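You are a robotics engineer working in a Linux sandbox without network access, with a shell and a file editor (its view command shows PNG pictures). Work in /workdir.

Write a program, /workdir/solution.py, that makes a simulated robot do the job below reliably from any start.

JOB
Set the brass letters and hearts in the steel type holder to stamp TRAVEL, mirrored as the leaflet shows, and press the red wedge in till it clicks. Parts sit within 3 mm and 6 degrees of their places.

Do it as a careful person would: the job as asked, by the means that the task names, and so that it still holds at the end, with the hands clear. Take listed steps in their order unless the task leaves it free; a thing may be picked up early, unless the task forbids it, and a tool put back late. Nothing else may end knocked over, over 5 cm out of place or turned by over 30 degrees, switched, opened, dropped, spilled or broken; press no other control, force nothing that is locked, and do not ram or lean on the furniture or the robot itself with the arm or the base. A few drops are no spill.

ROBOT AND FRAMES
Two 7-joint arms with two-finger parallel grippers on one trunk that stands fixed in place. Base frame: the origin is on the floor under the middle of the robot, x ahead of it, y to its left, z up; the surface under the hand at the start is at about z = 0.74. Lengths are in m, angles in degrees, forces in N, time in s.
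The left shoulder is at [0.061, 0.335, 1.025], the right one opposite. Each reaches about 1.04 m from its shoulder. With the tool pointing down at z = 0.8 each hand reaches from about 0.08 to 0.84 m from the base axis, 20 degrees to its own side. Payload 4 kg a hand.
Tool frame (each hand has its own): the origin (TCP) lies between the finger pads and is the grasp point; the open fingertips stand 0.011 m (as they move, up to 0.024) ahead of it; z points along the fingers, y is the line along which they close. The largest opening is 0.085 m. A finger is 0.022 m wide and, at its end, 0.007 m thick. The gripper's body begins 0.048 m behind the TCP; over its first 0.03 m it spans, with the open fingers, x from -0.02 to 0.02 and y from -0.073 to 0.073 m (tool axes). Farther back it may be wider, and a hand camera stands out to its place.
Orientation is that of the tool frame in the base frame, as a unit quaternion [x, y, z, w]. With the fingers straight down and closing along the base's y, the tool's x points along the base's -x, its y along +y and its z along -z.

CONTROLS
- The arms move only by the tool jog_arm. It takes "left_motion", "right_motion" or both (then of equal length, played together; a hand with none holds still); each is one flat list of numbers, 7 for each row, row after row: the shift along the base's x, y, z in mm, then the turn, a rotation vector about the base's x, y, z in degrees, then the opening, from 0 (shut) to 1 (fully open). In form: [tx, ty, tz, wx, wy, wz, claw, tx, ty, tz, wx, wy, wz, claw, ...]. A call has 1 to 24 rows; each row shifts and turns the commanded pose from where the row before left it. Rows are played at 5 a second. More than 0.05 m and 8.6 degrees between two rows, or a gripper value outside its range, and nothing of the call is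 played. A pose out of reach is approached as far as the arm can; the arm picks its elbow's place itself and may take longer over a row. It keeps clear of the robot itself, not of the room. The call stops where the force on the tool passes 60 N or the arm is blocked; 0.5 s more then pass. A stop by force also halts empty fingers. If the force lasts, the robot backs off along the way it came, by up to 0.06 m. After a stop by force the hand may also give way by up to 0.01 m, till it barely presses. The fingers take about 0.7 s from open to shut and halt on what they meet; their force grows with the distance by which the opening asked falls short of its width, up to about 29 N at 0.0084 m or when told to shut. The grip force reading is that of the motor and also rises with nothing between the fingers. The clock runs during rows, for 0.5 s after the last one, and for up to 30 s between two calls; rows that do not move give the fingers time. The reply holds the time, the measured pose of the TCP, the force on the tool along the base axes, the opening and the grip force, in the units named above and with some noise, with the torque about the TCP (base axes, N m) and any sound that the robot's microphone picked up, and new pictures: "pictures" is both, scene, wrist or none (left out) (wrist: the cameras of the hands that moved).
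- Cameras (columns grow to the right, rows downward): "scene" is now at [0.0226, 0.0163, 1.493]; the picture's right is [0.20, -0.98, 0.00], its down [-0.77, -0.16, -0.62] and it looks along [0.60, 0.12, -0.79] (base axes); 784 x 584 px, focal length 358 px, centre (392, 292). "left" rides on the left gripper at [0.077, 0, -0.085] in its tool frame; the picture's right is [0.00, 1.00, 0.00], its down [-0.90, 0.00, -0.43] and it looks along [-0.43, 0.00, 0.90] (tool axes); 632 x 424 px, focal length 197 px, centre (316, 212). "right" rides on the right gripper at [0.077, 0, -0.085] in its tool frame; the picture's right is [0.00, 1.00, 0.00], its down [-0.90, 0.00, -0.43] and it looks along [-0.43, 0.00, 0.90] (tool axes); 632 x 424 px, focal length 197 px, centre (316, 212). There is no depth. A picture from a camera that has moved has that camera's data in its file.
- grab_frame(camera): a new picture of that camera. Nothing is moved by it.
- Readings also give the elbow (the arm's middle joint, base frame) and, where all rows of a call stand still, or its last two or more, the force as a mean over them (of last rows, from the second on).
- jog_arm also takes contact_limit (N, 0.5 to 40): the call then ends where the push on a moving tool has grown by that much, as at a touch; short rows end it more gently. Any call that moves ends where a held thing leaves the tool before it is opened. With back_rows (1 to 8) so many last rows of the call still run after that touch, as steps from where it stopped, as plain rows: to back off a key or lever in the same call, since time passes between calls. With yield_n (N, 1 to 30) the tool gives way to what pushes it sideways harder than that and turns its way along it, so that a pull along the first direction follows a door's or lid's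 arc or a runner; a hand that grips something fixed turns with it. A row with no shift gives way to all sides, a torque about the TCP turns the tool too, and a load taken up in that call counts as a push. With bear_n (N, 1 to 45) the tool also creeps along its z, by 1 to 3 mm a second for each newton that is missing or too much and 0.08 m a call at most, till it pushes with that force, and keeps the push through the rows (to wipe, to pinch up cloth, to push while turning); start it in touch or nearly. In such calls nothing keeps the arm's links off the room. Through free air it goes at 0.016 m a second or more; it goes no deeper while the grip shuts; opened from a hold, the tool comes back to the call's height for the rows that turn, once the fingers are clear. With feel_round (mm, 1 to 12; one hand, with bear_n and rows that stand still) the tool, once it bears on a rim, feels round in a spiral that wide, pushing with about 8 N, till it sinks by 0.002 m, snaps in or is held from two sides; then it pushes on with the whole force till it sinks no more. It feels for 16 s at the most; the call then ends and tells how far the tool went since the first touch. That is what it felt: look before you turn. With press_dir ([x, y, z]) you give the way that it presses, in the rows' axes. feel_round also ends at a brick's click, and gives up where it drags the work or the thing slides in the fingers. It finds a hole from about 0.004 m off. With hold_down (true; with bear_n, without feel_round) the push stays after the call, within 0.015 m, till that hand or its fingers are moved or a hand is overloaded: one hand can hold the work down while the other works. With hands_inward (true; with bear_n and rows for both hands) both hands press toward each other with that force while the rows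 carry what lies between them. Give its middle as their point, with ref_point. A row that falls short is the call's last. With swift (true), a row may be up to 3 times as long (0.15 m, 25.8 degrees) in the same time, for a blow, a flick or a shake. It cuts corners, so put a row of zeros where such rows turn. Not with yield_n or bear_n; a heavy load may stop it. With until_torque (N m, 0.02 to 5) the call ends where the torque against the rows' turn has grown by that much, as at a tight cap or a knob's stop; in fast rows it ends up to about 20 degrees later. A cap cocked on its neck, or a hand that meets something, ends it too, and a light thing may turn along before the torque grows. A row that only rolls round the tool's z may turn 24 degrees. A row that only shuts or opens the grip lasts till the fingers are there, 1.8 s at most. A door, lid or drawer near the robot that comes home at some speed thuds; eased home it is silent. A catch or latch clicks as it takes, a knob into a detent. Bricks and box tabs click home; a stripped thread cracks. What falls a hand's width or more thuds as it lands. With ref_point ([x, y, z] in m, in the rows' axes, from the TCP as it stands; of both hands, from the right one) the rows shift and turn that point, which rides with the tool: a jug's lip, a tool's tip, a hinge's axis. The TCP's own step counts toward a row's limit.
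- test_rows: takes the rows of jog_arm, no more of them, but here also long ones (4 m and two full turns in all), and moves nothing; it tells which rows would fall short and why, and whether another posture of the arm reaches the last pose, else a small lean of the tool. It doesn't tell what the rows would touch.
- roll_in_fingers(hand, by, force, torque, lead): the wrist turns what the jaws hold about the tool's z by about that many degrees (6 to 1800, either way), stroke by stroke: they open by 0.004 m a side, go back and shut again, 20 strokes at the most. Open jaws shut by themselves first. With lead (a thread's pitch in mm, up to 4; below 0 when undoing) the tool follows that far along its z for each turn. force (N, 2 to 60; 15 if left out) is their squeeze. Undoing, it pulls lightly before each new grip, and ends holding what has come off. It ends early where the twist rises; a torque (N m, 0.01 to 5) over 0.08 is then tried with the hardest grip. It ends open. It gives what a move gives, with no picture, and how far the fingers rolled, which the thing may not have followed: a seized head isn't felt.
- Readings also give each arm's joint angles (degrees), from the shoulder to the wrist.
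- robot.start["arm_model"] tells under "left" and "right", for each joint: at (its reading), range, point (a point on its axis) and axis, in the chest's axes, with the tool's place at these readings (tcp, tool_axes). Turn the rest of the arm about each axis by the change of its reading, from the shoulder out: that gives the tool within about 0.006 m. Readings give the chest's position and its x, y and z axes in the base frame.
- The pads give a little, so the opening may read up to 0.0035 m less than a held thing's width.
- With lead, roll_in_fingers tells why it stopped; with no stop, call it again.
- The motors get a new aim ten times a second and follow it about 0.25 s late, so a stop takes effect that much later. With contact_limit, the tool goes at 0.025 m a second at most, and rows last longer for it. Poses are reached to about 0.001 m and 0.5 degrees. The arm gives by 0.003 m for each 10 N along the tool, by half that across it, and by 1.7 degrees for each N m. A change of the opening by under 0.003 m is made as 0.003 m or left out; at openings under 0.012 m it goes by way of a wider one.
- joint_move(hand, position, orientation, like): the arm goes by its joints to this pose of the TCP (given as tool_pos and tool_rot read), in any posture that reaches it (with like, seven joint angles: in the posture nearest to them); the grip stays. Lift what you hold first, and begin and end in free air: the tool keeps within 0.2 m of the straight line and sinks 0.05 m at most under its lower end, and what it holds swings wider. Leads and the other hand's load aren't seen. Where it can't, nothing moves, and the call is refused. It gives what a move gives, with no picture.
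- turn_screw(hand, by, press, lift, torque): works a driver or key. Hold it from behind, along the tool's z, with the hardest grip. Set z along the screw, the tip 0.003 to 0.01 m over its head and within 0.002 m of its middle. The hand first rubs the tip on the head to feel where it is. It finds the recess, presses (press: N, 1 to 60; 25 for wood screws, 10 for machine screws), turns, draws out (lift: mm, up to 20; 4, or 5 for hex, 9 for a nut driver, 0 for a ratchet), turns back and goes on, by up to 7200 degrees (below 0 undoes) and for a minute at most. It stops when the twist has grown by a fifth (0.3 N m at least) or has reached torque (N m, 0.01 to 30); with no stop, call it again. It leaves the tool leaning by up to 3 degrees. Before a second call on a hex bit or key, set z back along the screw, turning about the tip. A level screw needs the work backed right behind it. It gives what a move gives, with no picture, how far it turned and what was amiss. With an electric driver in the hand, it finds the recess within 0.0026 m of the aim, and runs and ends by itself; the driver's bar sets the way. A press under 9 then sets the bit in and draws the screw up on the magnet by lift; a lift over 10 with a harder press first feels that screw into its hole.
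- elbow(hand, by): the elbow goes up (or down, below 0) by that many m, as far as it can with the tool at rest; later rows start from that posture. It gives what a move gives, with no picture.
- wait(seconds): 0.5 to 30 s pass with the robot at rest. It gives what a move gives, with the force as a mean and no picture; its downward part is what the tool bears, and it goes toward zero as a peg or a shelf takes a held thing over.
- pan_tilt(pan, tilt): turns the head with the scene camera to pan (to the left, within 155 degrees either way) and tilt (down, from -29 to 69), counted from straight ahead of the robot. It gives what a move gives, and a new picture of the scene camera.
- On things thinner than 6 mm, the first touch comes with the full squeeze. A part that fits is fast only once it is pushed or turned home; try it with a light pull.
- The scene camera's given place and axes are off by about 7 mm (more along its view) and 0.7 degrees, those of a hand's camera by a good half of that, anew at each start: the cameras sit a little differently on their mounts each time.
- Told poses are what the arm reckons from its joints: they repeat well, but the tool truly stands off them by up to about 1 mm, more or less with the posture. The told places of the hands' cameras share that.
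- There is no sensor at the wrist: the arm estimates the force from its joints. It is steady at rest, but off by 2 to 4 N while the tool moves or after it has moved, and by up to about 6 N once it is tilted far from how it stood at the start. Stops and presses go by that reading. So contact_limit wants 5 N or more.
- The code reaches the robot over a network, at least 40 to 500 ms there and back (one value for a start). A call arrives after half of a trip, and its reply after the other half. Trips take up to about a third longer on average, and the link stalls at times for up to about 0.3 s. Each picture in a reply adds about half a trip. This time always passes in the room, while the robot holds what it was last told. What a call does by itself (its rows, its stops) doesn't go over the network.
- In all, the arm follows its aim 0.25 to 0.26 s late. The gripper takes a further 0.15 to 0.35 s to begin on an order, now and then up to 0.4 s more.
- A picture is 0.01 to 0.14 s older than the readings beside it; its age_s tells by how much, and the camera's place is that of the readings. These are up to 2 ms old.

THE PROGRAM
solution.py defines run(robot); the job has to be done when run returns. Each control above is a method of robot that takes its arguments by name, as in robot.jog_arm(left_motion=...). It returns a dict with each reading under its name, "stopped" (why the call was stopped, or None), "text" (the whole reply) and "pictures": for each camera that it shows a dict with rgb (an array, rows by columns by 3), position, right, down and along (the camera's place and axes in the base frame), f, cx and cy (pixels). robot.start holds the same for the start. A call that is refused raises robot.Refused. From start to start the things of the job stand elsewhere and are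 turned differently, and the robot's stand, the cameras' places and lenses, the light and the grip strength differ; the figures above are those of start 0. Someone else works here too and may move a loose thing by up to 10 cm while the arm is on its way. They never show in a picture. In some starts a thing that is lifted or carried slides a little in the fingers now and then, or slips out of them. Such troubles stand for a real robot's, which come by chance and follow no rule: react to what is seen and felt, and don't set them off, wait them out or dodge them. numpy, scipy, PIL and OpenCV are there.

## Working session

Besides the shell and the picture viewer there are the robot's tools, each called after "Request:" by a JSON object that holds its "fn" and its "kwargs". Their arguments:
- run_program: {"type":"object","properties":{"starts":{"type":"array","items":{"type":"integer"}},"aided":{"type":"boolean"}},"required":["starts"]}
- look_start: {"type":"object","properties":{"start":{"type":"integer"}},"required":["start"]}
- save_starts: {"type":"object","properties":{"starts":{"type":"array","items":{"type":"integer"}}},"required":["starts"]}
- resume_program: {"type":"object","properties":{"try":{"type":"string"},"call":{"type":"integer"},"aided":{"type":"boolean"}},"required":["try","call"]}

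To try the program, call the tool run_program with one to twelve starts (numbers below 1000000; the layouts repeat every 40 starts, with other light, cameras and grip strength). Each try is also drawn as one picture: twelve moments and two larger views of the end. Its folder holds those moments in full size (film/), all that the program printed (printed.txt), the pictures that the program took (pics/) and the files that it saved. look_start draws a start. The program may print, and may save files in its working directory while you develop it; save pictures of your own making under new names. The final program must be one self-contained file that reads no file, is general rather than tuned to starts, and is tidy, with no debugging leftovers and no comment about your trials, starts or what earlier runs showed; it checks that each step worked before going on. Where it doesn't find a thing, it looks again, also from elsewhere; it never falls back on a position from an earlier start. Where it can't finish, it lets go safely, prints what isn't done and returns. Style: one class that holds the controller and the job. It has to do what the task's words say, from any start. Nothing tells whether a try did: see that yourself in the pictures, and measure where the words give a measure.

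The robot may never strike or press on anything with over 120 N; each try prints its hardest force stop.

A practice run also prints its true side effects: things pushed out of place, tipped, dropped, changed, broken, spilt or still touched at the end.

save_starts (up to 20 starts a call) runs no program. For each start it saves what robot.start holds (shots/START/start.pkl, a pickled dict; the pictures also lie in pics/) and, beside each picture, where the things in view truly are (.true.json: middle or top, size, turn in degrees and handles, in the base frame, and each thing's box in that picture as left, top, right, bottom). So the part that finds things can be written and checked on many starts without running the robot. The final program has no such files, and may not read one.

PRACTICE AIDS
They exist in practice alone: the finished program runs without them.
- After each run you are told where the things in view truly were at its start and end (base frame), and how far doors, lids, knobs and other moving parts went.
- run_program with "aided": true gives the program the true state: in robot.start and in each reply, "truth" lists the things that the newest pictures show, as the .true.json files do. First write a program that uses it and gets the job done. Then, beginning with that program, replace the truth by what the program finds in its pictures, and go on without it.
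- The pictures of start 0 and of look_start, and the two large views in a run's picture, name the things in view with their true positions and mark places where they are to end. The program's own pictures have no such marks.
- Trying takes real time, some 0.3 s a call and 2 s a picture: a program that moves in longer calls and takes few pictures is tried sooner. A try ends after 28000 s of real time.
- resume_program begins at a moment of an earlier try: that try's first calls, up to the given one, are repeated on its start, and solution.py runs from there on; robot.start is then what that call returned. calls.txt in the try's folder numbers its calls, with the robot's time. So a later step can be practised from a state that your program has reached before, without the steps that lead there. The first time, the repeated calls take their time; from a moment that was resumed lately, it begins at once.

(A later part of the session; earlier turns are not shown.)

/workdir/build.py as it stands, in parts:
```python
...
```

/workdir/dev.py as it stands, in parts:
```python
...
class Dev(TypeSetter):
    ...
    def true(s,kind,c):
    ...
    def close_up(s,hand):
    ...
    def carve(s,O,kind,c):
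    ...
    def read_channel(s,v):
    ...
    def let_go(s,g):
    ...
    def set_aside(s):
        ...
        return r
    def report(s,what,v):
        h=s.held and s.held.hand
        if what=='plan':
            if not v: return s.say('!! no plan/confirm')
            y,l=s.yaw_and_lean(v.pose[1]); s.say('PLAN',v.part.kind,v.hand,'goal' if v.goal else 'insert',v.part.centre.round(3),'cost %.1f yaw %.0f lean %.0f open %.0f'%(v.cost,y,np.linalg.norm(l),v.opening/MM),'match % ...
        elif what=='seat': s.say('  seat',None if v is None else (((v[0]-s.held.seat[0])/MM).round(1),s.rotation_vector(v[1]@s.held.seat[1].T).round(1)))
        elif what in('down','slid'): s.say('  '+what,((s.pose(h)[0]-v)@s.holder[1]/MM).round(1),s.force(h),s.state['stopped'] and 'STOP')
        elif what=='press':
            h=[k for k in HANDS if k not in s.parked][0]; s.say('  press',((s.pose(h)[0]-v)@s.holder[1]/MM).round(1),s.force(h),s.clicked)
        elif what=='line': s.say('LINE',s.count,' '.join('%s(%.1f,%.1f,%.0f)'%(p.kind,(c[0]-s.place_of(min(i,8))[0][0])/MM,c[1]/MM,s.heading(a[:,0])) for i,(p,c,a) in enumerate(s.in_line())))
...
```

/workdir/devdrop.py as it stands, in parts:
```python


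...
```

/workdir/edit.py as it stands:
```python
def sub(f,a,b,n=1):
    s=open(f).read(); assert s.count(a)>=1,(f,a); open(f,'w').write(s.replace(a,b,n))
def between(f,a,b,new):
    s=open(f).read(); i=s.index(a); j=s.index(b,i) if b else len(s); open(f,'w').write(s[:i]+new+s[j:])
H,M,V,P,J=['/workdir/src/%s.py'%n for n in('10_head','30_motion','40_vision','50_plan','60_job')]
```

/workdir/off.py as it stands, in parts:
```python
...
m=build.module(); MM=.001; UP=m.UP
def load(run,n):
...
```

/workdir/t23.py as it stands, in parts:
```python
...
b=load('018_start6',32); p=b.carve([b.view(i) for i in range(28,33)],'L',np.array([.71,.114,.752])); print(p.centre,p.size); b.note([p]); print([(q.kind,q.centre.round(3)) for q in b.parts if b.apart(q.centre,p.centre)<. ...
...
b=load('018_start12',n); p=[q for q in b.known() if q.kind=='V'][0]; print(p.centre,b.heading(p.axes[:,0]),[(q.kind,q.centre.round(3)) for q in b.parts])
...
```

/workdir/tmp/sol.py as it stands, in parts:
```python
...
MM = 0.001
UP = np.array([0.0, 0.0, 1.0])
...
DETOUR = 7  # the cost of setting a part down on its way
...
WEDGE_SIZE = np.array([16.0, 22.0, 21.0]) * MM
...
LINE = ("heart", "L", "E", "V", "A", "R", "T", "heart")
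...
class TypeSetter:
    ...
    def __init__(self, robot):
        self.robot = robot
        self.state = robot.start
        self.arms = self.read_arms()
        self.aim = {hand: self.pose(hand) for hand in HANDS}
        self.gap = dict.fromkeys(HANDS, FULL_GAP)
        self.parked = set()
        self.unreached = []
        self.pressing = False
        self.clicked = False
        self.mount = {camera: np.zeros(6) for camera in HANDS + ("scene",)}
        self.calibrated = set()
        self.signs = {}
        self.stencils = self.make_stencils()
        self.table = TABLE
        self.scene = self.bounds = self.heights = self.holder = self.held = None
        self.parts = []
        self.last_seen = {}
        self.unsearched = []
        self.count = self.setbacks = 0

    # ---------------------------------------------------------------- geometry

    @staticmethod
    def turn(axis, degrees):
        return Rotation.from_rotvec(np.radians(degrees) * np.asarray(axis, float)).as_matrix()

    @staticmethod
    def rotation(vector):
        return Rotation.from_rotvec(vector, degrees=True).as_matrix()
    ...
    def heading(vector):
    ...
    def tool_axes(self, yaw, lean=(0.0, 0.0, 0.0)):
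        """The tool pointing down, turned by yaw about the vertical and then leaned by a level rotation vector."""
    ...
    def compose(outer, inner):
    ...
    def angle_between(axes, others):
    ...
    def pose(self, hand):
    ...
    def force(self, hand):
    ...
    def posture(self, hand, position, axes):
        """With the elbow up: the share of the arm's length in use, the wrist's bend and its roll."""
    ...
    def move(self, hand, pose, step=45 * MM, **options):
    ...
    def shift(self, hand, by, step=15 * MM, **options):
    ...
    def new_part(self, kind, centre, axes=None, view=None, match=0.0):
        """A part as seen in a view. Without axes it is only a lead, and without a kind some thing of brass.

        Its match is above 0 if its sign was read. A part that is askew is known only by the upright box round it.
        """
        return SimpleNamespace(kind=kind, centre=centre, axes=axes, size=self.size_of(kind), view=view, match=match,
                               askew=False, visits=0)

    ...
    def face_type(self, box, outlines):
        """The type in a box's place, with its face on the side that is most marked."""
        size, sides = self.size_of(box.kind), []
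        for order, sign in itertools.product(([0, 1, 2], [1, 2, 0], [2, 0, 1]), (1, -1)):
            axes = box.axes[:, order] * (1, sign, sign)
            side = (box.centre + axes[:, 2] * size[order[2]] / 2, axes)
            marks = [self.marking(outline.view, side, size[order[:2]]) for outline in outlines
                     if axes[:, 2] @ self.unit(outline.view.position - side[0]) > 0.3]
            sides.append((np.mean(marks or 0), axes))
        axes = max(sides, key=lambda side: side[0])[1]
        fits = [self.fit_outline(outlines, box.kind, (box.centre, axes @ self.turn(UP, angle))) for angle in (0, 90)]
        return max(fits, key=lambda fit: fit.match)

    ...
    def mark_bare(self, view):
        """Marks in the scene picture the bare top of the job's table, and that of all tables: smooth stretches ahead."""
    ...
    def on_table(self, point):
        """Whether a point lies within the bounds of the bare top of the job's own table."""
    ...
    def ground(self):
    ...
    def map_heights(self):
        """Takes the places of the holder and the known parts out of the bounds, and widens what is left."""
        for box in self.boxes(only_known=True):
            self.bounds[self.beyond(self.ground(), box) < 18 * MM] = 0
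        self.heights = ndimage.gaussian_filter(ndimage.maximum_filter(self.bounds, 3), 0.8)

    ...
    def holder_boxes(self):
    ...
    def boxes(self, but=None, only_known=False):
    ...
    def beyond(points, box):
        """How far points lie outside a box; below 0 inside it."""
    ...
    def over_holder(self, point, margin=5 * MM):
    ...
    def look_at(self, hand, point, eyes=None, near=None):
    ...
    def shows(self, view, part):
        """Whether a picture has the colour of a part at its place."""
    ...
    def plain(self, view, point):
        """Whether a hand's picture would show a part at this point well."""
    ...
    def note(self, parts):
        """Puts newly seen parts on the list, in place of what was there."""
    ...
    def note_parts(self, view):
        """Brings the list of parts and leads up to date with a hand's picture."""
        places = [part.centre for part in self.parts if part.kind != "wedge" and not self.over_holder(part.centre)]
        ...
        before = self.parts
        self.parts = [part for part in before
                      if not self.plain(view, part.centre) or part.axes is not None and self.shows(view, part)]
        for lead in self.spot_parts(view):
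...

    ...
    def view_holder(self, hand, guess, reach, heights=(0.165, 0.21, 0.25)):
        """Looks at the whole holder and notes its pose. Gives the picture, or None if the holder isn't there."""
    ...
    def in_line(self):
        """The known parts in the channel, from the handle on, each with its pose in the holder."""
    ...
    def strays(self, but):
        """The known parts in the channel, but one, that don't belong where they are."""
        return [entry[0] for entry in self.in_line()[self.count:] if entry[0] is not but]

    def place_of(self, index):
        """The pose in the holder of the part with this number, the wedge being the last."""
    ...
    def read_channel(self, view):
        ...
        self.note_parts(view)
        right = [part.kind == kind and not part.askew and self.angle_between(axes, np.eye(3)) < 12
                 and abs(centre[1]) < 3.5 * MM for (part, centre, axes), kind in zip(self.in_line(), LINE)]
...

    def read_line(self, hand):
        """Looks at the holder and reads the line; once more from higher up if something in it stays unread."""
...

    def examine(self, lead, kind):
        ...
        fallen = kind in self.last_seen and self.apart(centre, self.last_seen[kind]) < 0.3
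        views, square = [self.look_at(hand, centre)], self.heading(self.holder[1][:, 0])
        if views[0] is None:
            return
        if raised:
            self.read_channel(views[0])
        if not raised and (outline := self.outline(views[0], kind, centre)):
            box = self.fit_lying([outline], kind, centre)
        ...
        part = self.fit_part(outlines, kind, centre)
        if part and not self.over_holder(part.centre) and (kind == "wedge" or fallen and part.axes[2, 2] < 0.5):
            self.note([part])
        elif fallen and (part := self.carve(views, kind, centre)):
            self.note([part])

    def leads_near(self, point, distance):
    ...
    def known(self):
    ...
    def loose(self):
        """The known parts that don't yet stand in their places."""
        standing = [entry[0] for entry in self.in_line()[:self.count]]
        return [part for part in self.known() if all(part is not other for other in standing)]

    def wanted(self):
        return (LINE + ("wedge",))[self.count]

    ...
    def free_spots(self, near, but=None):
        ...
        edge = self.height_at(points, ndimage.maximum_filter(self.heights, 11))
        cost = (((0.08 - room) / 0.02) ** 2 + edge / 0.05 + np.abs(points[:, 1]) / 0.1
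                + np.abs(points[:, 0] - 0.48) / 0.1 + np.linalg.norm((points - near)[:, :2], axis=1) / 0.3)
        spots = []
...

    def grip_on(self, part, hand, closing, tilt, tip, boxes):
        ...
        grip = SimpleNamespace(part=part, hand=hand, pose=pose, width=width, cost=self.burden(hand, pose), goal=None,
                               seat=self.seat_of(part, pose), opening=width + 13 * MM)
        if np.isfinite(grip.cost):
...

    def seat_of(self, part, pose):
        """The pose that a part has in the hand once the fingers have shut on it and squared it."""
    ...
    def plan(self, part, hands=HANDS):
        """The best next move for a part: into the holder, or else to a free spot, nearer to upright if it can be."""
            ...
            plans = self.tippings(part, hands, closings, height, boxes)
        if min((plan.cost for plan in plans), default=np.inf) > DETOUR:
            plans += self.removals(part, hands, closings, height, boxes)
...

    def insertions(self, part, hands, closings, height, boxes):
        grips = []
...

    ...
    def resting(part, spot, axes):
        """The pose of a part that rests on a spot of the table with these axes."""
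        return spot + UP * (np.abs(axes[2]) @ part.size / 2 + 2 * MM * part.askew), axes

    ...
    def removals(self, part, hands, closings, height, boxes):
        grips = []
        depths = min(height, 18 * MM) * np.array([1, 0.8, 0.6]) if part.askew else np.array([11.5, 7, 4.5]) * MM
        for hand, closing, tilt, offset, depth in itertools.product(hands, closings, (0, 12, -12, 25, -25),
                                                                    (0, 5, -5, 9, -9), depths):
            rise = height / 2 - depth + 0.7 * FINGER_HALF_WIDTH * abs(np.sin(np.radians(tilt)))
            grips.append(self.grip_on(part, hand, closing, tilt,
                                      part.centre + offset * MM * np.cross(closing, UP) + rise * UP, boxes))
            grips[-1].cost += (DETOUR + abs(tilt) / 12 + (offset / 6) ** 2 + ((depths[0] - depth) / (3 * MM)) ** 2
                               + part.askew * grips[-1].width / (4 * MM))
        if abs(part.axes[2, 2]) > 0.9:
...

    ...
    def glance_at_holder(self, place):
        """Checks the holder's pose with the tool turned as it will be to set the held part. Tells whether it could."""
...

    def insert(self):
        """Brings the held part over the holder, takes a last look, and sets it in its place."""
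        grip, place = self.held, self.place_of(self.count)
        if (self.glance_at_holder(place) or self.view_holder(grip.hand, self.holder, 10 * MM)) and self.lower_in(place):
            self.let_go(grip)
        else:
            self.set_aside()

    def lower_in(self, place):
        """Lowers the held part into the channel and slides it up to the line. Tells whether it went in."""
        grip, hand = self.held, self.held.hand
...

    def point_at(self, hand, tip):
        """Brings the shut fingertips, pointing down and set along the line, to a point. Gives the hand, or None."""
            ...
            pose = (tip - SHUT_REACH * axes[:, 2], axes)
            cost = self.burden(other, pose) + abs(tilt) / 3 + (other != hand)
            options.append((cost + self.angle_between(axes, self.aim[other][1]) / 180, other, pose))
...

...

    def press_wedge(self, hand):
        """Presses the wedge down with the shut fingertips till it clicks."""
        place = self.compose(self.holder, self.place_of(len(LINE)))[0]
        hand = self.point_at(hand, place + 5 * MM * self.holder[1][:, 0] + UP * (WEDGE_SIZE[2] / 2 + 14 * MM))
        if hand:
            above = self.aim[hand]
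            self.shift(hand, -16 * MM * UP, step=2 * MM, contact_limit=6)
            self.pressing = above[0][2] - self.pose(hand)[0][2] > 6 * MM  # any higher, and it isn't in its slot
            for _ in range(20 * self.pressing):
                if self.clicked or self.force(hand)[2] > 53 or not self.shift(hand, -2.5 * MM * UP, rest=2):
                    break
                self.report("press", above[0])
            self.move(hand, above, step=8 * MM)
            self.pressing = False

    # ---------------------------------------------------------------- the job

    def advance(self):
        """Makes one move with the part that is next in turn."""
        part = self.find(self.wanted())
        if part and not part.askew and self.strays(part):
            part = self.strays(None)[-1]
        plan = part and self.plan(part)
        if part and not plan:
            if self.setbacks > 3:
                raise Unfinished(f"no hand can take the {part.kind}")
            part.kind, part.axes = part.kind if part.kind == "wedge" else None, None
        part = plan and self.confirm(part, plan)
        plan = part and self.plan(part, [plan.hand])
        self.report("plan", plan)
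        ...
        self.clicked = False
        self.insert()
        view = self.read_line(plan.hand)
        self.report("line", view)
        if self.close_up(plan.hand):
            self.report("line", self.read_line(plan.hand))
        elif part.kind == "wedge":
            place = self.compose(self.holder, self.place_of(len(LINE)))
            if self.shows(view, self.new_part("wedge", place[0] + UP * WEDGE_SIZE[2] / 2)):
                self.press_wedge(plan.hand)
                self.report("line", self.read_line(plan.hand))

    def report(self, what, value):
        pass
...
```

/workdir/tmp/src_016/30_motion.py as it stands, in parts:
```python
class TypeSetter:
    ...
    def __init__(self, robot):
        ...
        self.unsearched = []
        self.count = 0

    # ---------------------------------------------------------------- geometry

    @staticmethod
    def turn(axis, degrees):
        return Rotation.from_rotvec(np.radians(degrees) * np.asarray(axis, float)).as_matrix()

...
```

```bash
cd /workdir; cat > /tmp/e3.py <<'X'
from edit import *
sub(H,'RAYS =','FACE_MARKING = 0.6  # the marking that tells a type\'s face from its plain sides\nRAYS =')
sub(V,'np.mean(marks or 0)','np.mean(marks or FACE_MARKING)')
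sub(V,'askew=False, visits=0)','askew=False, placed=False, visits=0)')
sub(V,'''        for box in self.boxes(only_known=True):
            self.bounds[self.beyond(self.ground(), box) < 18 * MM] = 0
        self.heights = ndimage.gaussian_filter(ndimage.maximum_filter(self.bounds, 3), 0.8)''','''        for boxes, margin in ((self.boxes(only_known=True), 18 * MM), (self.holder_boxes(), 50 * MM)):
            for box in boxes:
                self.bounds[self.beyond(self.ground(), box) < margin] = 0
        self.heights = ndimage.gaussian_filter(ndimage.maximum_filter(ndimage.grey_opening(self.bounds, 2), 3), 0.8)''')
sub(M,'self.count = self.setbacks = 0','self.count = self.setbacks = self.detours = 0')
sub(P,'''        self.parts = [part for part in before
                      if not self.plain(view, part.centre) or part.axes is not None and self.shows(view, part)]''',
'''        self.parts = [part for part in before if part.placed or not self.plain(view, part.centre)
                      or part.axes is not None and self.shows(view, part)]''')
sub(P,'return [entry[0] for entry in self.in_line()[self.count:] if entry[0] is not but]','return [part for part, _, _ in self.in_line() if not part.placed and part is not but]')
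between(P,'        right = [part.kind == kind and not part.askew','    def read_line(','''        self.count = 0
        for index, (part, centre, axes) in enumerate(self.in_line()):
            part.placed = (index == self.count < len(LINE) and part.kind == LINE[index] and not part.askew
                           and self.angle_between(axes, np.eye(3)) < 12 and abs(centre[1]) < 3.5 * MM)
            self.count += part.placed

''')
between(P,'        standing = [entry[0] for entry in self.in_line()','    def wanted(','''        return [part for part in self.known() if not part.placed]

''')
sub(P,'''        views, square = [self.look_at(hand, centre)], self.heading(self.holder[1][:, 0])
        if views[0] is None:
            return
        if raised:
            self.read_channel(views[0])
''','''        views = [self.read_line(hand) if raised else self.look_at(hand, centre)]
        square = self.heading(self.holder[1][:, 0])
        if views[0] is None:
            return
''')
sub(P,'''        if part and not self.over_holder(part.centre) and (kind == "wedge" or fallen and part.axes[2, 2] < 0.5):
            self.note([part])
        elif fallen and (part := self.carve(views, kind, centre)):
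            self.note([part])
''','''        if fallen and (part is None or self.over_holder(part.centre)):
            part = self.carve(views, kind, centre)
        if part and (kind == "wedge" or part.askew or fallen and part.axes[2, 2] < 0.5):
            self.note([part])
''')
sub(P,'''        cost = (((0.08 - room) / 0.02) ** 2 + edge / 0.05 + np.abs(points[:, 1]) / 0.1
''','''        brink = np.array([not self.on_table(point - (0.13, 0, 0)) for point in points])
        cost = (((0.08 - room) / 0.02) ** 2 + edge / 0.05 + 3 * brink + np.abs(points[:, 1]) / 0.1
''')
between(P,'''        if min((plan.cost for plan in plans), default=np.inf) > DETOUR:''','    def insertions(','''        best, detour = self.cheapest(plans), DETOUR * (1 + self.detours)
        if best is None or best.cost > detour:
            removal = self.cheapest(self.removals(part, hands, closings, height, boxes))
            if removal and (best is None or removal.cost + detour < best.cost):
                best, removal.detour = removal, not part.askew
        return best

    @staticmethod
    def cheapest(plans):
        return min((plan for plan in plans if plan.cost < 80), key=lambda plan: plan.cost, default=None)

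''')
sub(P,'seat=self.seat_of(part, pose), opening=width + 13 * MM)','seat=self.seat_of(part, pose), opening=width + 13 * MM, detour=False)')
sub(P,'+ 2 * MM * part.askew), axes','+ 4 * MM * part.askew), axes')
sub(P,'''        depths = min(height, 18 * MM) * np.array([1, 0.8, 0.6]) if part.askew else np.array([11.5, 7, 4.5]) * MM
        for hand, closing, tilt, offset, depth in itertools.product(hands, closings, (0, 12, -12, 25, -25),
                                                                    (0, 5, -5, 9, -9), depths):
''','''        if part.askew:  # its box may reach well above it, so the fingers go to the foot
            depths = [(height + 0.5 * MM, 0), (height - 2 * MM, 6), (height - 5 * MM, 14)]
        else:
            depths = [(11.5 * MM, 0), (7 * MM, 2), (4.5 * MM, 5)]
        for hand, closing, tilt, offset, (depth, cost) in itertools.product(
                hands, closings, (0, 12, -12, 25, -25), (0, 5, -5, 9, -9), depths):
''')
sub(P,'''            grips[-1].cost += (DETOUR + abs(tilt) / 12 + (offset / 6) ** 2 + ((depths[0] - depth) / (3 * MM)) ** 2
                               + part.askew * grips[-1].width / (4 * MM))''','''            grips[-1].cost += cost + abs(tilt) / 12 + (offset / 6) ** 2 + part.askew * grips[-1].width / (4 * MM)''')
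sub(J,'''        self.setbacks = 0
        if plan.goal:
''','''        self.setbacks = 0
        self.detours = self.detours + plan.detour if plan.goal else 0
        if plan.goal:
''')
sub(J,'+ abs(tilt) / 3 + (other != hand)','+ 3 * abs(tilt) + (other != hand)')
between(J,'    def press_wedge(','    # -------','''    def press_wedge(self, hand):
        """Presses the wedge straight down with the shut fingertips, harder and harder till it clicks."""
        place = self.compose(self.holder, self.place_of(len(LINE)))[0]
        hand = self.point_at(hand, place + 7 * MM * self.holder[1][:, 0] + UP * (WEDGE_SIZE[2] / 2 + 14 * MM))
        if hand is None:
            return
        (position, axes), idle = self.aim[hand], self.force(hand)
        self.shift(hand, -16 * MM * UP, step=2 * MM, contact_limit=6)
        self.pressing = position[2] - self.pose(hand)[0][2] > 6 * MM  # any higher, and it isn't in its slot
        for push in range(10, 50, 5):
            if self.pressing and not self.clicked:
                self.shift(hand, 0.35 * MM * (self.force(hand) - idle) * (1, 1, 0), rest=6, bear_n=push)
                self.report("press", position)
        self.move(hand, (position + 15 * MM * UP, axes), step=8 * MM)
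        self.pressing = False
        self.shift(hand, 35 * MM * UP, rest=2)

    def lock(self, hand):
        """Presses the wedge if it shows in its slot behind the whole line, and looks at the result."""
        for _ in range(2):
            view = self.read_line(hand)
            self.report("line", view)
            top = self.compose(self.holder, self.place_of(len(LINE)))[0] + UP * WEDGE_SIZE[2] / 2
            if self.clicked or self.count < len(LINE) or not self.shows(view, self.new_part("wedge", top)):
                return
            self.press_wedge(hand)
        self.read_line(hand)

''')
between(J,'''        view = self.read_line(plan.hand)
        self.report("line", view)
        if self.close_up''','    def report(','''        if part.kind == "wedge":
            return self.lock(plan.hand)
        self.report("line", self.read_line(plan.hand))
        if self.close_up(plan.hand):
            self.report("line", self.read_line(plan.hand))

''')
X
python /tmp/e3.py; python build.py dev.py devdrop.py; python t23.py | cut -c1-150
```

```text
1640 lines
[0.70997363 0.11471757 0.7685    ] [0.02998784 0.02252184 0.0165    ]
[('L', array([0.71 , 0.115, 0.768])), ('heart', array([0.709, 0.151, 0.76 ]))]Traceback (most recent call last):
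  File "/workdir/t23.py", line 3, in <module>
    show(b,[b.plan(p,['left'])])
            ~~~~~~^^^^^^^^^^^^
  File "/workdir/tmp/sol.py", line 1248, in plan
    removal = self.cheapest(self.removals(part, hands, closings, height, boxes))
                            ~~~~~~~~~~~~~^^^^^^^^^^^^^^^^^^^^^^^^^^^^^^^^^^^^^^
  File "/workdir/tmp/sol.py", line 1321, in removals
    return self.with_goal(grips, lambda grip: [self.turn(UP, turn + half) @ grip.pose[1] @ grip.seat[1]
           ~~~~~~~~~~~~~~^^^^^^^^^^^^^^^^^^^^^^^^^^^^^^^^^^^^^^^^^^^^^^^^^^^^^^^^^^^^^^^^^^^^^^^^^^^^^^
                                               for half in (0, 180)])
                                               ^^^^^^^^^^^^^^^^^^^^^^
  File "/workdir/tmp/sol.py", line 1282, in with_goal
    spots, boxes = self.free_spots(grips[0].part.centre, grips[0].part), self.boxes(grips[0].part)
                   ~~~~~~~~~~~~~~~^^^^^^^^^^^^^^^^^^^^^^^^^^^^^^^^^^^^^
  File "/workdir/tmp/sol.py", line 1202, in free_spots
    brink = np.array([not self.on_table(point - (0.13, 0, 0)) for point in points])
                          ~~~~~~~~~~~~~^^^^^^^^^^^^^^^^^^^^^^
  File "/workdir/tmp/sol.py", line 642, in on_table
    pixel = self.project(self.scene, np.append(point[:2], self.table))
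  File "/workdir/tmp/sol.py", line 294, in project
    local = (points - view.position) @ view.axes
                      ^^^^^^^^^^^^^
AttributeError: 'NoneType' object has no attribute 'position'
```

```bash
cd /workdir; python - <<'X'
from edit import *
sub('off.py',"    return b\n","    b.scene=b.view([i for i in range(n+1) if V[i]['camera']=='scene'][-1]); b.mark_bare(b.scene)\n    return b\n")
between(J,'    def insert(self):','    def lower_in(','''    def insert(self):
        """Brings the held part over the holder, takes a last look, and sets it in its place. Tells whether it did."""
        grip, place = self.held, self.place_of(self.count)
        if (self.glance_at_holder(place) or self.view_holder(grip.hand, self.holder, 10 * MM)) and self.lower_in(place):
            self.let_go(grip)
            return True
        self.set_aside()
        return False

''')
sub(J,'''        self.insert()
        if part.kind == "wedge":
''','''        if self.insert() and part.kind == "wedge":
''')
sub(J,'self.pose(hand)[0][2] > 6 * MM  # any','self.pose(hand)[0][2] > 9 * MM  # any')
X
python build.py dev.py devdrop.py; python t23.py | cut -c1-150 | head -3
```

```text
1640 lines
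[0.70997363 0.11471757 0.7685    ] [0.02998784 0.02252184 0.0165    ]
[('L', array([0.71 , 0.115, 0.768])), ('heart', array([0.709, 0.151, 0.76 ]))]
left cost 7.5 [0.71   0.1147 0.7832] yaw -90 lean 0 open 36 burden 0.0 crowd 1.2
```

Request:
{"fn": "run_program", "kwargs": {"starts": [6,12,14,15,17,18], "aided": true}}

```text
start 6: the program ran to its end; ended at 1053 s after 576 calls; force stops 0; side effects: none; picture: runs/022_start6/film.png
truly, at the start (base frame, m): brass heart middle [0.748, 0.39, 0.752], turned -125.0 degrees; letter l type middle [0.81, 0.047, 0.752], turned 172.0 degrees; letter e type middle [0.591, 0.025, 0.752], turned 180.0 degrees; letter v type middle [0.718, 0.34, 0.752], turned 136.0 degrees; letter a type middle [0.689, -0.174, 0.752], turned 74.0 degrees; letter r type middle [0.74, 0.29, 0.752], turned 157.0 degrees; letter t type middle [0.629, 0.01, 0.752], turned 119.0 degrees; brass heart middle [0.768, -0.142, 0.752], turned -31.0 degrees; locking wedge middle [0.537, 0.168, 0.748], turned -94.0 degrees; brass candle cup middle [0.505, 0.618, 0.752], turned 180.0 degrees; brass candle cup middle [0.505, 0.546, 0.752], turned 180.0 degrees; letter k type middle [0.705, -0.09, 0.752], turned -88.0 degrees; brass candle cup middle [0.505, 0.69, 0.752], turned 180.0 degrees; brass candle cup middle [0.565, 0.582, 0.752], turned 180.0 degrees; brass candle cup middle [0.565, 0.654, 0.752], turned 180.0 degrees; corner post middle [0.7, -0.33, 0.798], turned -90.0 degrees
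truly, at the end (base frame, m): brass heart middle [0.71, 0.026, 0.76], turned -90.0 degrees; letter l type middle [0.71, 0.135, 0.76], turned -90.0 degrees; letter e type middle [0.71, 0.118, 0.76], turned -90.0 degrees; letter v type middle [0.71, 0.1, 0.76], turned -90.0 degrees; letter a type middle [0.71, 0.079, 0.76], turned -90.0 degrees; letter r type middle [0.71, 0.06, 0.76], turned -90.0 degrees; letter t type middle [0.71, 0.043, 0.76], turned -90.0 degrees; brass heart middle [0.71, 0.151, 0.76], turned -90.0 degrees; locking wedge middle [0.71, 0.009, 0.759], turned 90.0 degrees; brass candle cup middle [0.505, 0.546, 0.752], turned 180.0 degrees; brass candle cup middle [0.505, 0.618, 0.752], turned 180.0 degrees; brass candle cup middle [0.565, 0.582, 0.752], turned 180.0 degrees; brass candle cup middle [0.505, 0.69, 0.752], turned 180.0 degrees; brass candle cup middle [0.565, 0.654, 0.752], turned 180.0 degrees; heart figure middle [0.67, 0.55, 0.769], turned -90.0 degrees; five figure middle [0.67, 0.618, 0.776], turned -90.0 degrees
TRAVEL is set, and the wedge has clicked. 8
pics 116 cpu 62

start 12: the program ran to its end; ended at 1128 s after 635 calls; force stops 0; side effects: none; picture: runs/022_start12/film.png
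truly, at the start (base frame, m): brass heart middle [0.624, 0.138, 0.752], turned 137.0 degrees; letter l type middle [0.604, 0.27, 0.752], turned 20.0 degrees; letter e type middle [0.641, -0.094, 0.752], turned -172.0 degrees; letter v type middle [0.659, 0.22, 0.752], turned -98.0 degrees; letter a type middle [0.404, -0.335, 0.752], turned -114.0 degrees; letter r type middle [0.491, 0.052, 0.752], turned -100.0 degrees; letter t type middle [0.728, -0.063, 0.752], turned 147.0 degrees; brass heart middle [0.482, -0.069, 0.752], turned -6.0 degrees; locking wedge middle [0.633, -0.258, 0.748], turned -141.0 degrees; letter k type middle [0.555, -0.24, 0.752], turned -88.0 degrees; corner post middle [0.55, -0.48, 0.798], turned -90.0 degrees; corner post middle [0.61, -0.48, 0.798], turned -90.0 degrees; letter f type middle [0.655, -0.17, 0.752], turned -93.0 degrees; letter y type middle [0.667, 0.13, 0.752], turned -86.0 degrees; star panel middle [0.725, -0.458, 0.789], turned -90.0 degrees; corner post middle [0.55, -0.54, 0.798], turned -90.0 degrees
truly, at the end (base frame, m): brass heart middle [0.56, -0.123, 0.76], turned -90.0 degrees; letter l type middle [0.56, -0.015, 0.76], turned -90.0 degrees; letter e type middle [0.56, -0.031, 0.76], turned -90.0 degrees; letter v type middle [0.56, -0.05, 0.76], turned -90.0 degrees; letter a type middle [0.56, -0.07, 0.76], turned -90.0 degrees; letter r type middle [0.56, -0.089, 0.76], turned -90.0 degrees; letter t type middle [0.56, -0.107, 0.76], turned -90.0 degrees; brass heart middle [0.56, 0.001, 0.76], turned -90.0 degrees; locking wedge middle [0.56, -0.14, 0.759], turned 90.0 degrees; brass candle cup middle [0.355, 0.54, 0.752], turned -180.0 degrees; brass candle cup middle [0.355, 0.468,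 0.752], turned -180.0 degrees; brass candle cup middle [0.415, 0.504, 0.752], turned -180.0 degrees; brass candle cup middle [0.415, 0.432, 0.752], turned -180.0 degrees; brass candle cup middle [0.355, 0.396, 0.752], turned -180.0 degrees; flower figure middle [0.52, 0.536, 0.773], turned -90.0 degrees; five figure middle [0.52, 0.468, 0.776], turned -90.0 degrees
TRAVEL is set, and the wedge has clicked. 8
pics 137 cpu 66

start 14: the program ran to its end; ended at 1066 s after 580 calls; force stops 0; side effects: none; picture: runs/022_start14/film.png
truly, at the start (base frame, m): brass heart middle [0.697, 0.068, 0.752], turned 138.0 degrees; letter l type middle [0.486, 0.091, 0.752], turned -42.0 degrees; letter e type middle [0.653, 0.099, 0.752], turned -25.0 degrees; letter v type middle [0.5, 0.143, 0.752], turned -17.0 degrees; letter a type middle [0.559, -0.154, 0.752], turned 160.0 degrees; letter r type middle [0.382, 0.089, 0.752], turned -122.0 degrees; letter t type middle [0.503, 0.013, 0.752], turned -106.0 degrees; brass heart middle [0.503, -0.061, 0.752], turned 35.0 degrees; locking wedge middle [0.7, -0.092, 0.748], turned -2.0 degrees; corner post middle [0.55, -0.33, 0.798], turned -90.0 degrees; corner post middle [0.61, -0.33, 0.798], turned -90.0 degrees; corner post middle [0.55, -0.39, 0.798], turned -90.0 degrees; corner post middle [0.61, -0.39, 0.798], turned -90.0 degrees; post holder middle [0.58, -0.36, 0.75], turned -90.0 degrees; letter k type middle [0.555, -0.09, 0.752], turned -88.0 degrees; star panel middle [0.725, -0.308, 0.789], turned -90.0 degrees
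truly, at the end (base frame, m): brass heart middle [0.56, 0.151, 0.76], turned -90.0 degrees; letter l type middle [0.561, 0.135, 0.76], turned -90.0 degrees; letter e type middle [0.561, 0.118, 0.76], turned -90.0 degrees; letter v type middle [0.561, 0.1, 0.76], turned -90.0 degrees; letter a type middle [0.561, 0.079, 0.76], turned -90.0 degrees; letter r type middle [0.561, 0.06, 0.76], turned -90.0 degrees; letter t type middle [0.56, 0.043, 0.76], turned -90.0 degrees; brass heart middle [0.561, 0.027, 0.76], turned -90.0 degrees; locking wedge middle [0.56, 0.009, 0.759], turned -90.0 degrees; brass candle cup middle [0.355, 0.546, 0.752], turned 180.0 degrees; brass candle cup middle [0.355, 0.618, 0.752], turned 180.0 degrees; brass candle cup middle [0.415, 0.582, 0.752], turned 180.0 degrees; brass candle cup middle [0.415, 0.654, 0.752], turned 180.0 degrees; heart figure middle [0.52, 0.55, 0.769], turned -90.0 degrees; brass candle cup middle [0.355, 0.69, 0.752], turned 180.0 degrees; five figure middle [0.52, 0.618, 0.776], turned -90.0 degrees
TRAVEL is set, and the wedge has clicked. 8
pics 113 cpu 62

start 15: the program ran to its end; ended at 931 s after 507 calls; force stops 0; side effects: none; picture: runs/022_start15/film.png
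truly, at the start (base frame, m): brass heart middle [0.727, 0.324, 0.752], turned 59.0 degrees; letter l type middle [0.462, 0.007, 0.752], turned -59.0 degrees; letter e type middle [0.494, 0.07, 0.752], turned 114.0 degrees; letter v type middle [0.723, 0.394, 0.752], turned -136.0 degrees; letter a type middle [0.658, -0.116, 0.752], turned 93.0 degrees; letter r type middle [0.626, 0.384, 0.752], turned -77.0 degrees; letter t type middle [0.621, 0.209, 0.752], turned 64.0 degrees; brass heart middle [0.438, 0.062, 0.752], turned 27.0 degrees; locking wedge middle [0.524, 0.302, 0.748], turned 39.0 degrees; letter k type middle [0.555, -0.09, 0.752], turned -88.0 degrees; heart figure middle [0.52, 0.55, 0.769], turned -90.0 degrees; birthday candle middle [0.625, 0.54, 0.785], turned 180.0 degrees; brass candle cup middle [0.355, 0.546, 0.752], turned 180.0 degrees; five figure middle [0.52, 0.618, 0.776], turned -90.0 degrees; brass candle cup middle [0.415, 0.582, 0.752], turned 180.0 degrees; birthday candle middle [0.625, 0.579, 0.785], turned 180.0 degrees
truly, at the end (base frame, m): brass heart middle [0.56, 0.027, 0.76], turned -90.0 degrees; letter l type middle [0.56, 0.135, 0.76], turned -90.0 degrees; letter e type middle [0.56, 0.118, 0.76], turned -90.0 degrees; letter v type middle [0.56, 0.1, 0.76], turned -90.0 degrees; letter a type middle [0.56, 0.08, 0.76], turned -90.0 degrees; letter r type middle [0.56, 0.06, 0.76], turned -90.0 degrees; letter t type middle [0.56, 0.043, 0.76], turned -90.0 degrees; brass heart middle [0.56, 0.151, 0.76], turned -90.0 degrees; locking wedge middle [0.56, 0.01, 0.759], turned -90.0 degrees; brass candle cup middle [0.355, 0.546, 0.752], turned 180.0 degrees; brass candle cup middle [0.355, 0.618, 0.752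], turned 180.0 degrees; brass candle cup middle [0.415, 0.582, 0.752], turned 180.0 degrees; brass candle cup middle [0.415, 0.654, 0.752], turned 180.0 degrees; heart figure middle [0.52, 0.55, 0.769], turned -90.0 degrees; brass candle cup middle [0.355, 0.69, 0.752], turned 180.0 degrees; five figure middle [0.52, 0.618, 0.776], turned -90.0 degrees
TRAVEL is set, and the wedge has clicked. 8
pics 102 cpu 62

start 17: the program ran to its end; ended at 1055 s after 622 calls; force stops 0; side effects: none; picture: runs/022_start17/film.png
truly, at the start (base frame, m): brass heart middle [0.719, 0.198, 0.752], turned 179.0 degrees; letter l type middle [0.555, 0.202, 0.752], turned 140.0 degrees; letter e type middle [0.507, -0.156, 0.752], turned -147.0 degrees; letter v type middle [0.577, 0.25, 0.752], turned 70.0 degrees; letter a type middle [0.652, -0.199, 0.752], turned 134.0 degrees; letter r type middle [0.42, 0.238, 0.752], turned -8.0 degrees; letter t type middle [0.5, -0.077, 0.752], turned -165.0 degrees; brass heart middle [0.703, -0.149, 0.752], turned -57.0 degrees; locking wedge middle [0.686, 0.311, 0.748], turned -116.0 degrees; letter k type middle [0.555, -0.19, 0.752], turned -88.0 degrees; letter f type middle [0.655, -0.12, 0.752], turned -93.0 degrees; steel type holder middle [0.56, 0.018, 0.749], turned -90.0 degrees; heart figure middle [0.52, 0.45, 0.769], turned -90.0 degrees; corner post middle [0.55, -0.43, 0.798], turned -90.0 degrees; letter y type middle [0.667, 0.18, 0.752], turned -86.0 degrees; birthday candle middle [0.625, 0.44, 0.785], turned 180.0 degrees
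truly, at the end (base frame, m): brass heart middle [0.561, -0.074, 0.76], turned -90.0 degrees; letter l type middle [0.561, 0.035, 0.76], turned -90.0 degrees; letter e type middle [0.561, 0.018, 0.76], turned -90.0 degrees; letter v type middle [0.561, -0.001, 0.76], turned -90.0 degrees; letter a type middle [0.561, -0.021, 0.76], turned -90.0 degrees; letter r type middle [0.561, -0.04, 0.76], turned -90.0 degrees; letter t type middle [0.561, -0.058, 0.76], turned -90.0 degrees; brass heart middle [0.561, 0.051, 0.76], turned -90.0 degrees; locking wedge middle [0.561, -0.091, 0.759], turned -90.0 degrees; brass candle cup middle [0.355, 0.518, 0.752], turned 180.0 degrees; brass candle cup middle [0.355, 0.59, 0.752], turned 180.0 degrees; brass candle cup middle [0.355, 0.446, 0.752], turned 180.0 degrees; brass candle cup middle [0.415, 0.554, 0.752], turned 180.0 degrees; brass candle cup middle [0.415, 0.482, 0.752], turned 180.0 degrees; five figure middle [0.52, 0.518, 0.776], turned -90.0 degrees; corner post middle [0.55, -0.49, 0.798], turned -90.0 degrees
TRAVEL is set, and the wedge has clicked. 8
pics 130 cpu 75

start 18: the program ran to its end; ended at 952 s after 513 calls; force stops 0; side effects: none; picture: runs/022_start18/film.png
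truly, at the start (base frame, m): brass heart middle [0.78, 0.299, 0.752], turned 39.0 degrees; letter l type middle [0.671, 0.307, 0.752], turned 59.0 degrees; letter e type middle [0.486, -0.001, 0.752], turned 70.0 degrees; letter v type middle [0.605, 0.362, 0.752], turned 15.0 degrees; letter a type middle [0.738, 0.281, 0.752], turned -68.0 degrees; letter r type middle [0.745, 0.057, 0.752], turned -31.0 degrees; letter t type middle [0.611, -0.147, 0.752], turned 19.0 degrees; brass heart middle [0.553, 0.005, 0.752], turned -4.0 degrees; locking wedge middle [0.695, 0.369, 0.748], turned 40.0 degrees; brass candle cup middle [0.455, 0.496, 0.752], turned 180.0 degrees; heart figure middle [0.62, 0.5, 0.769], turned -90.0 degrees; brass candle cup middle [0.515, 0.532, 0.752], turned 180.0 degrees; letter k type middle [0.655, -0.14, 0.752], turned -88.0 degrees; brass candle cup middle [0.455, 0.568, 0.752], turned 180.0 degrees; steel type holder middle [0.66, 0.068, 0.749], turned -90.0 degrees; five figure middle [0.62, 0.568, 0.776], turned -90.0 degrees
truly, at the end (base frame, m): brass heart middle [0.66, -0.023, 0.76], turned -90.0 degrees; letter l type middle [0.66, 0.085, 0.76], turned -90.0 degrees; letter e type middle [0.66, 0.068, 0.76], turned -90.0 degrees; letter v type middle [0.66, 0.05, 0.76], turned -90.0 degrees; letter a type middle [0.66, 0.03, 0.76], turned -90.0 degrees; letter r type middle [0.66, 0.01, 0.76], turned -90.0 degrees; letter t type middle [0.66, -0.007, 0.76], turned -90.0 degrees; brass heart middle [0.66, 0.101, 0.76], turned -90.0 degrees; locking wedge middle [0.66, -0.04, 0.759], turned -90.0 degrees; brass candle cup middle [0.455, 0.496, 0.752], turned 180.0 degrees; brass candle cup middle [0.455, 0.568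, 0.752], turned 180.0 degrees; brass candle cup middle [0.455, 0.64, 0.752], turned 180.0 degrees; brass candle cup middle [0.515, 0.532, 0.752], turned 180.0 degrees; brass candle cup middle [0.515, 0.604, 0.752], turned 180.0 degrees; heart figure middle [0.62, 0.5, 0.769], turned -90.0 degrees; five figure middle [0.62, 0.568, 0.776], turned -90.0 degrees
TRAVEL is set, and the wedge has clicked. 8
pics 140 cpu 60
```

```bash
cd /workdir; cp -r src tmp/src_022; cat > an.sh <<'X'
#!/bin/bash
# an.sh RUNPREFIX : only the unusual lines
for d in runs/$1*; do echo "== $d drops $(grep -c 'DEV DROP' $d/log.txt) lost $(grep -c LOST $d/log.txt) goal $(grep -c 'PLAN.* goal' $d/log.txt)"; grep -E "!!|mount .* False|Trace|Error|q 0\.0|  type .*None" $d/log.txt | grep -v "heard: snap\|ASIDE\|left the tool\|DEV DROP\|LOST" | sed 's/array//g; s/  */ /g; s/[()'"'"']//g' | cut -c1-${2:-150} | head -${3:-14}; done
X
chmod +x an.sh; ./an.sh 022; python build.py dev.py
```

```text
== runs/022_start12 drops 4 lost 6 goal 10
 35.9 mount right False 7 [0. 0. 0. 0. 0. 0.]
1118.8 !! play right False None [ -0.3 -0.9 -13.8] [36.1, 43.6, 27.8, 85.2, -22.4, 57.0, -92.3] 0.0
== runs/022_start14 drops 5 lost 5 goal 8
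 365.6 !! play left False None [27.2 65.4 40.9] [86.3, 46.1, 44.5, 108.9, -176.2, -31.3, -174.4] 0.022
 607.5 !! play right False None [-5.2 -1. 40.3] [42.6, 73.0, 47.3, 56.9, -60.6, 117.6, -175.1] 0.022
 615.4 !! play right False None [-2.6 -1.7 40. ] [45.6, 72.9, 53.2, 59.2, -62.7, 117.2, -175.3] 0.022
 623.4 !! play right False None [-1.2 -1.7 39.7] [45.4, 73.1, 53.1, 58.3, -62.7, 117.6, -175.5] 0.022
1052.7 !! play left False None [ -0.7 -0.1 -10.2] [8.9, 62.3, -59.5, 67.2, -128.5, -76.4, 27.0] 0.0
== runs/022_start15 drops 3 lost 3 goal 8
 208.0 !! carve L 5 [0.588 0.086 0.752] [23., 18., 29.], 0.756, -45, err, 2, 1, 0, 94, tilt, 180
 921.8 !! play left False None [ 0.5 -0.4 -13.6] [45.5, 50.7, 25.9, 69.3, -22.0, 64.7, -108.4] 0.0
== runs/022_start17 drops 5 lost 4 goal 8
 74.6 mount right False 9 [0. 0. 0. 0. 0. 0.]
 243.1 !! carve E 5 [ 0.561 -0.085 0.752] [30., 24., 17.], 0.76, -90, err, 1, -2, 7, 93, tilt, 90
 376.6 !! carve E 5 [0.562 0.011 0.752] [26., 27., 18.], 0.76, -90, err, 1, 0, 5, -1, tilt, 36
 456.2 !! carve E 5 [ 0.562 -0.022 0.752] [27., 26., 18.], 0.76, -90, err, 0, -1, 7, 175, tilt, 134
 860.4 type wedge 1 [0.822 0.104 0.75 ] None
1045.7 !! play left False None [ -0.3 -0.5 -20.4] [22.5, 71.3, -65.0, 47.6, 59.5, 85.6, 25.2] 0.0
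== runs/022_start18 drops 1 lost 1 goal 4
 183.6 !! carve L 5 [0.661 0.074 0.752] [30., 27., 20.], 0.76, -90, err, 1, 5, 7, -1, tilt, 54
 577.6 type wedge 1 [0.891 0.144 0.75 ] None
 594.5 type wedge 1 [0.889 0.146 0.75 ] None
 611.1 type wedge 1 [0.888 0.146 0.75 ] None
 627.6 type wedge 1 [0.889 0.146 0.75 ] None
 644.2 type wedge 1 [0.888 0.146 0.75 ] None
 658.5 type wedge 1 [0.888 0.146 0.751] None
 675.1 type wedge 1 [0.889 0.146 0.75 ] None
 691.8 type wedge 1 [0.888 0.146 0.75 ] None
 706.1 type wedge 1 [0.888 0.146 0.751] None
 722.7 type wedge 1 [0.889 0.146 0.75 ] None
 737.1 type wedge 1 [0.888 0.146 0.751] None
 754.6 type wedge 1 [0.888 0.146 0.751] None
 771.6 type wedge 1 [0.889 0.146 0.75 ] None
== runs/022_start6 drops 5 lost 5 goal 9
 308.9 !! carve V 5 [0.71 0.089 0.752] [32., 23., 20.], 0.76, -90, err, -1, 5, 11, 88, tilt, 90
 678.6 !! no plan/confirm
1005.2 !! play left False stopped in row 7 left hand: the arm was blocked; the commanded pose is now the measured one [10.9 -9. -0.1] [20.1, 67.8, -8.
1037.2 !! play right False None [ -0.6 2.6 -19.3] [21.8, 74.5, -29.6, 17.0, 24.3, 87.9, 59.3] 0.0
1617 lines
```

```bash
cd /workdir; awk '$1>985' runs/022_start6/log.txt | sed 's/array//g; s/  */ /g' | cut -c1-220; awk '$1>655 && $1<700' runs/022_start6/log.txt | sed 's/array//g; s/  */ /g' | cut -c1-160;  for s in 12 14 15 17 18; do grep " press" runs/022_start$s/log.txt | tail -2 | tr -s ' ' | tr '\n' ' '; echo; done
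```

```text
 990.4 press [ 0.6 0.4 -10.9] [-3.17 1.95 9.17] False
 992.5 press [ 0.5 0.3 -11. ] [-4.01 2.78 14.06] False
 994.6 press [ -0.3 0.5 -11.9] [-4.68 3.22 18.9 ] False
 996.6 press [ -0.8 0.2 -12.3] [-4.14 4.62 23.45] False
 998.6 press [ -1.2 -0.2 -12.5] [-4.96 4.7 29.08] False
1000.7 press [ -1.3 -0.3 -12.5] [-4.2 4.2 33.8] False
1002.7 press [ -1.4 -0.3 -12.6] [-4.58 4.35 39.13] False
1005.2 !! play left False stopped in row 7 (left hand): the arm was blocked; the commanded pose is now the measured one [10.9 -9. -0.1] [20.1, 67.8, -8.1, 38.3, -1.2, 68.0, 67.2] 0.0
1005.2 press [ -1.8 0.9 -10.8] [-5.2 4.23 44.16] False
1011.9 pic 114 left ['view_holder', 'read_line', 'lock']
1011.9 holder q 0.192 moved [0.2 0.3] -0.6 ('err', [-0.4, -0.4], (-0.4))
1011.9 LINE 8 heart(-0.6,-0.2,1) L(-0.6,-0.2,0) E(-0.7,-0.2,0) V(-0.8,-0.2,1) A(-0.8,0.1,1) R(-0.8,0.1,1) T(-0.7,0.2,0) heart(0.1,0.5,-1)
1028.0 press [ -0.6 0.5 -13.4] [-1.39 -1.95 9.43] False
1030.0 press [ -0.2 0.4 -13.8] [-2.43 -3.07 14.23] False
1032.1 press [ 0.3 0. -14.3] [-1.49 -3.75 18.69] False
1034.1 !! play right True None heard: snap [3.3 1.9 1.2] [20.0, 75.3, -30.1, 24.5, 25.3, 80.0, 57.8] 0.0
1034.1 press [ 0.1 -0.4 -14.8] [-1.53 -4.18 23.64] True
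1037.2 !! play right False None [ -0.6 2.6 -19.3] [21.8, 74.5, -29.6, 17.0, 24.3, 87.9, 59.3] 0.0
1046.4 pic 115 left ['view_holder', 'read_line', 'lock']
1046.4 holder q 0.194 moved [-0. -0.1] 0.6 ('err', [-0.4, -0.9], (0.2))
 659.0 pic 75 left ['look_at', 'examine', 'find']
 661.7 pic 76 left ['look_at', 'examine', 'find']
 665.9 pic 77 left ['look_at', 'examine', 'find']
 669.2 pic 78 left ['look_at', 'examine', 'find']
 673.1 pic 79 left ['look_at', 'examine', 'find']
 673.1 type A 3 [ 0.521 -0. 0.752] (([-0.74, -0.67, 0. ]), ([ 0., -1., 0.]), (-0.91), ('err', 13, 75, 0, -6, 'tilt', 90))
 678.6 pic 80 left ['look_at', 'confirm']
 678.6 !! no plan/confirm
 680.9 pic 81 left ['look_at', 'examine', 'find']
 683.6 pic 82 left ['look_at', 'examine', 'find']
 687.6 pic 83 left ['look_at', 'examine', 'find']
 691.0 pic 84 left ['look_at', 'examine', 'find']
 694.9 pic 85 left ['look_at', 'examine', 'find']
 694.9 type A 5 [ 0.508 -0.074 0.752] (([-0.67, -0.74, 0. ]), ([ 0., -1., 0.]), (-0.94), ('err', 1, 1, 0, 0, 'tilt', 90))
1113.7 press [ -0.5 0. -13.7] [-3.89 0.11 14.39] False 1115.7 press [ -0.1 -0.1 -14.6] [-5.46 -1.28 19.54] True 
1047.5 press [ 0.4 0. -14. ] [-0.41 1.25 14.68] False 1049.6 press [ 0.2 -0.2 -14.8] [-1.2 0.62 18.89] True 
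 916.9 press [ 0.3 1.1 -13.2] [-4.21 -0.03 19.67] False  918.9 press [ 0.6 1. -14.3] [-5.03 1.12 24.13] True 
1040.7 press [ 0.6 0.3 -12.7] [-1.73 2.77 24.7 ] False 1042.7 press [ 0.1 -0.1 -13.9] [-1.6 2.33 28.65] True 
 938.0 press [ 0.4 0.7 -14.6] [-2.33 -2.05 19.04] False  940.0 press [ 0.7 0.5 -15.2] [-3.73 -2.44 24.32] True 
```

```bash
cd /workdir; python - <<'X'
from off import *
b=load('022_start6',114)
print(b.arms['left'])
for h in m.HANDS:
  for z in(.794,.807,.85):
    print(h,z,np.round(b.posture(h,np.array([.712,.002,z]),b.tool_axes(90)),3))
import glob,json
for s in range(40):
    for f in glob.glob(f'shots/{s}/pics/*scene*.true.json'):
        T=json.load(open(f)); T=T if isinstance(T,list) else [v for v in T.values() if isinstance(v,list)][0]
        print(s,[t['centre'][:2] for t in T if 'steel' in t['name']],end='; ')
X
```

```text
namespace(shoulder=array([0.05583324, 0.33317776, 1.0248    ]), upper=np.float64(0.42080091492295973), fore=np.float64(0.31436162297583337), hand=np.float64(0.3095002100160838), sense=np.float64(1.0))
left 0.794 [ 1.006 96.112 63.219]
left 0.807 [ 1.008 97.112 63.219]
left 0.85 [  1.016 100.385  63.219]
right 0.794 [   1.002   96.133 -117.398]
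right 0.807 [   1.004   97.137 -117.398]
right 0.85 [   1.013  100.421 -117.398]
0 []; 1 [[0.56, 0.118]]; 2 [[0.56, 0.068]]; 3 [[0.56, 0.018]]; 4 [[0.61, -0.032]]; 5 [[0.56, 0.018]]; 6 []; 7 []; 8 []; 9 [[0.61, -0.032]]; 10 []; 11 []; 12 []; 13 []; 14 []; 15 []; 16 [[0.56, 0.018]]; 17 [[0.56, 0.018]]; 18 [[0.66, 0.068]]; 19 [[0.61, 0.068]]; 20 []; 21 [[0.66, -0.032]]; 22 [[0.61, 0.018]]; 23 []; 24 []; 25 []; 26 [[0.61, 0.068]]; 27 []; 28 [[0.56, 0.168]]; 29 [[0.56, 0.168]]; 30 [[0.56, 0.118]]; 31 [[0.56, 0.168]]; 32 [[0.56, 0.068]]; 33 [[0.66, 0.068]]; 34 [[0.56, 0.168]]; 35 [[0.66, -0.032]]; 36 [[0.66, 0.068]]; 37 []; 38 [[0.66, 0.168]]; 39 []; 
```

```bash
cd /workdir; python - <<'X'
import pickle,numpy as np
s=pickle.load(open('shots/6/start.pkl','rb')); a=s['arm_model']['left']
np.set_printoptions(suppress=True,precision=4)
for k in a: print(k,np.array(a[k]).round(4).tolist())
X
python - <<'X'
import sys; sys.path.insert(0,'/workdir')
import os; os.chdir('/workdir')
from off import *
b=load('022_start6',114)
from scipy.spatial.transform import Rotation as R
print(b.posture('left',np.array([0.7203, 0.0072, 0.7939]),R.from_quat([0.713, -0.696, 0.07, 0.052]).as_matrix()))
X
```

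```text
at [-55.33, 5.37, -4.63, 93.63, 0.48, 81.09, -129.35]
range [[-175.0, 175.0], [-126.0, 126.0], [-175.0, 175.0], [2.0, 145.0], [-175.0, 175.0], [-117.0, 117.0], [-175.0, 175.0]]
point [[0.06, 0.33, -0.1284], [0.0556, 0.3331, 0.0], [0.0615, 0.3529, 0.2095], [0.0777, 0.3651, 0.419], [0.2131, 0.5202, 0.3864], [0.2796, 0.601, 0.3699], [0.2795, 0.6008, 0.2024]]
axis [[0.0, 0.0, -1.0], [-0.8225, 0.5688, 0.0], [0.0533, 0.077, 0.9956], [-0.7741, 0.6331, -0.0076], [0.6262, 0.7638, -0.1562], [-0.7733, 0.6341, 0.0008], [-0.0014, -0.0005, -1.0]]
(np.float64(0.9716344902946631), np.float64(74.94908146670095), np.float64(67.93996504721336))Traceback (most recent call last):
  File "<stdin>", line 4, in <module>
numpy._core._exceptions._UFuncOutputCastingError: Cannot cast ufunc 'multiply' output from dtype('float64') to dtype('bool') with casting rule 'same_kind'
```

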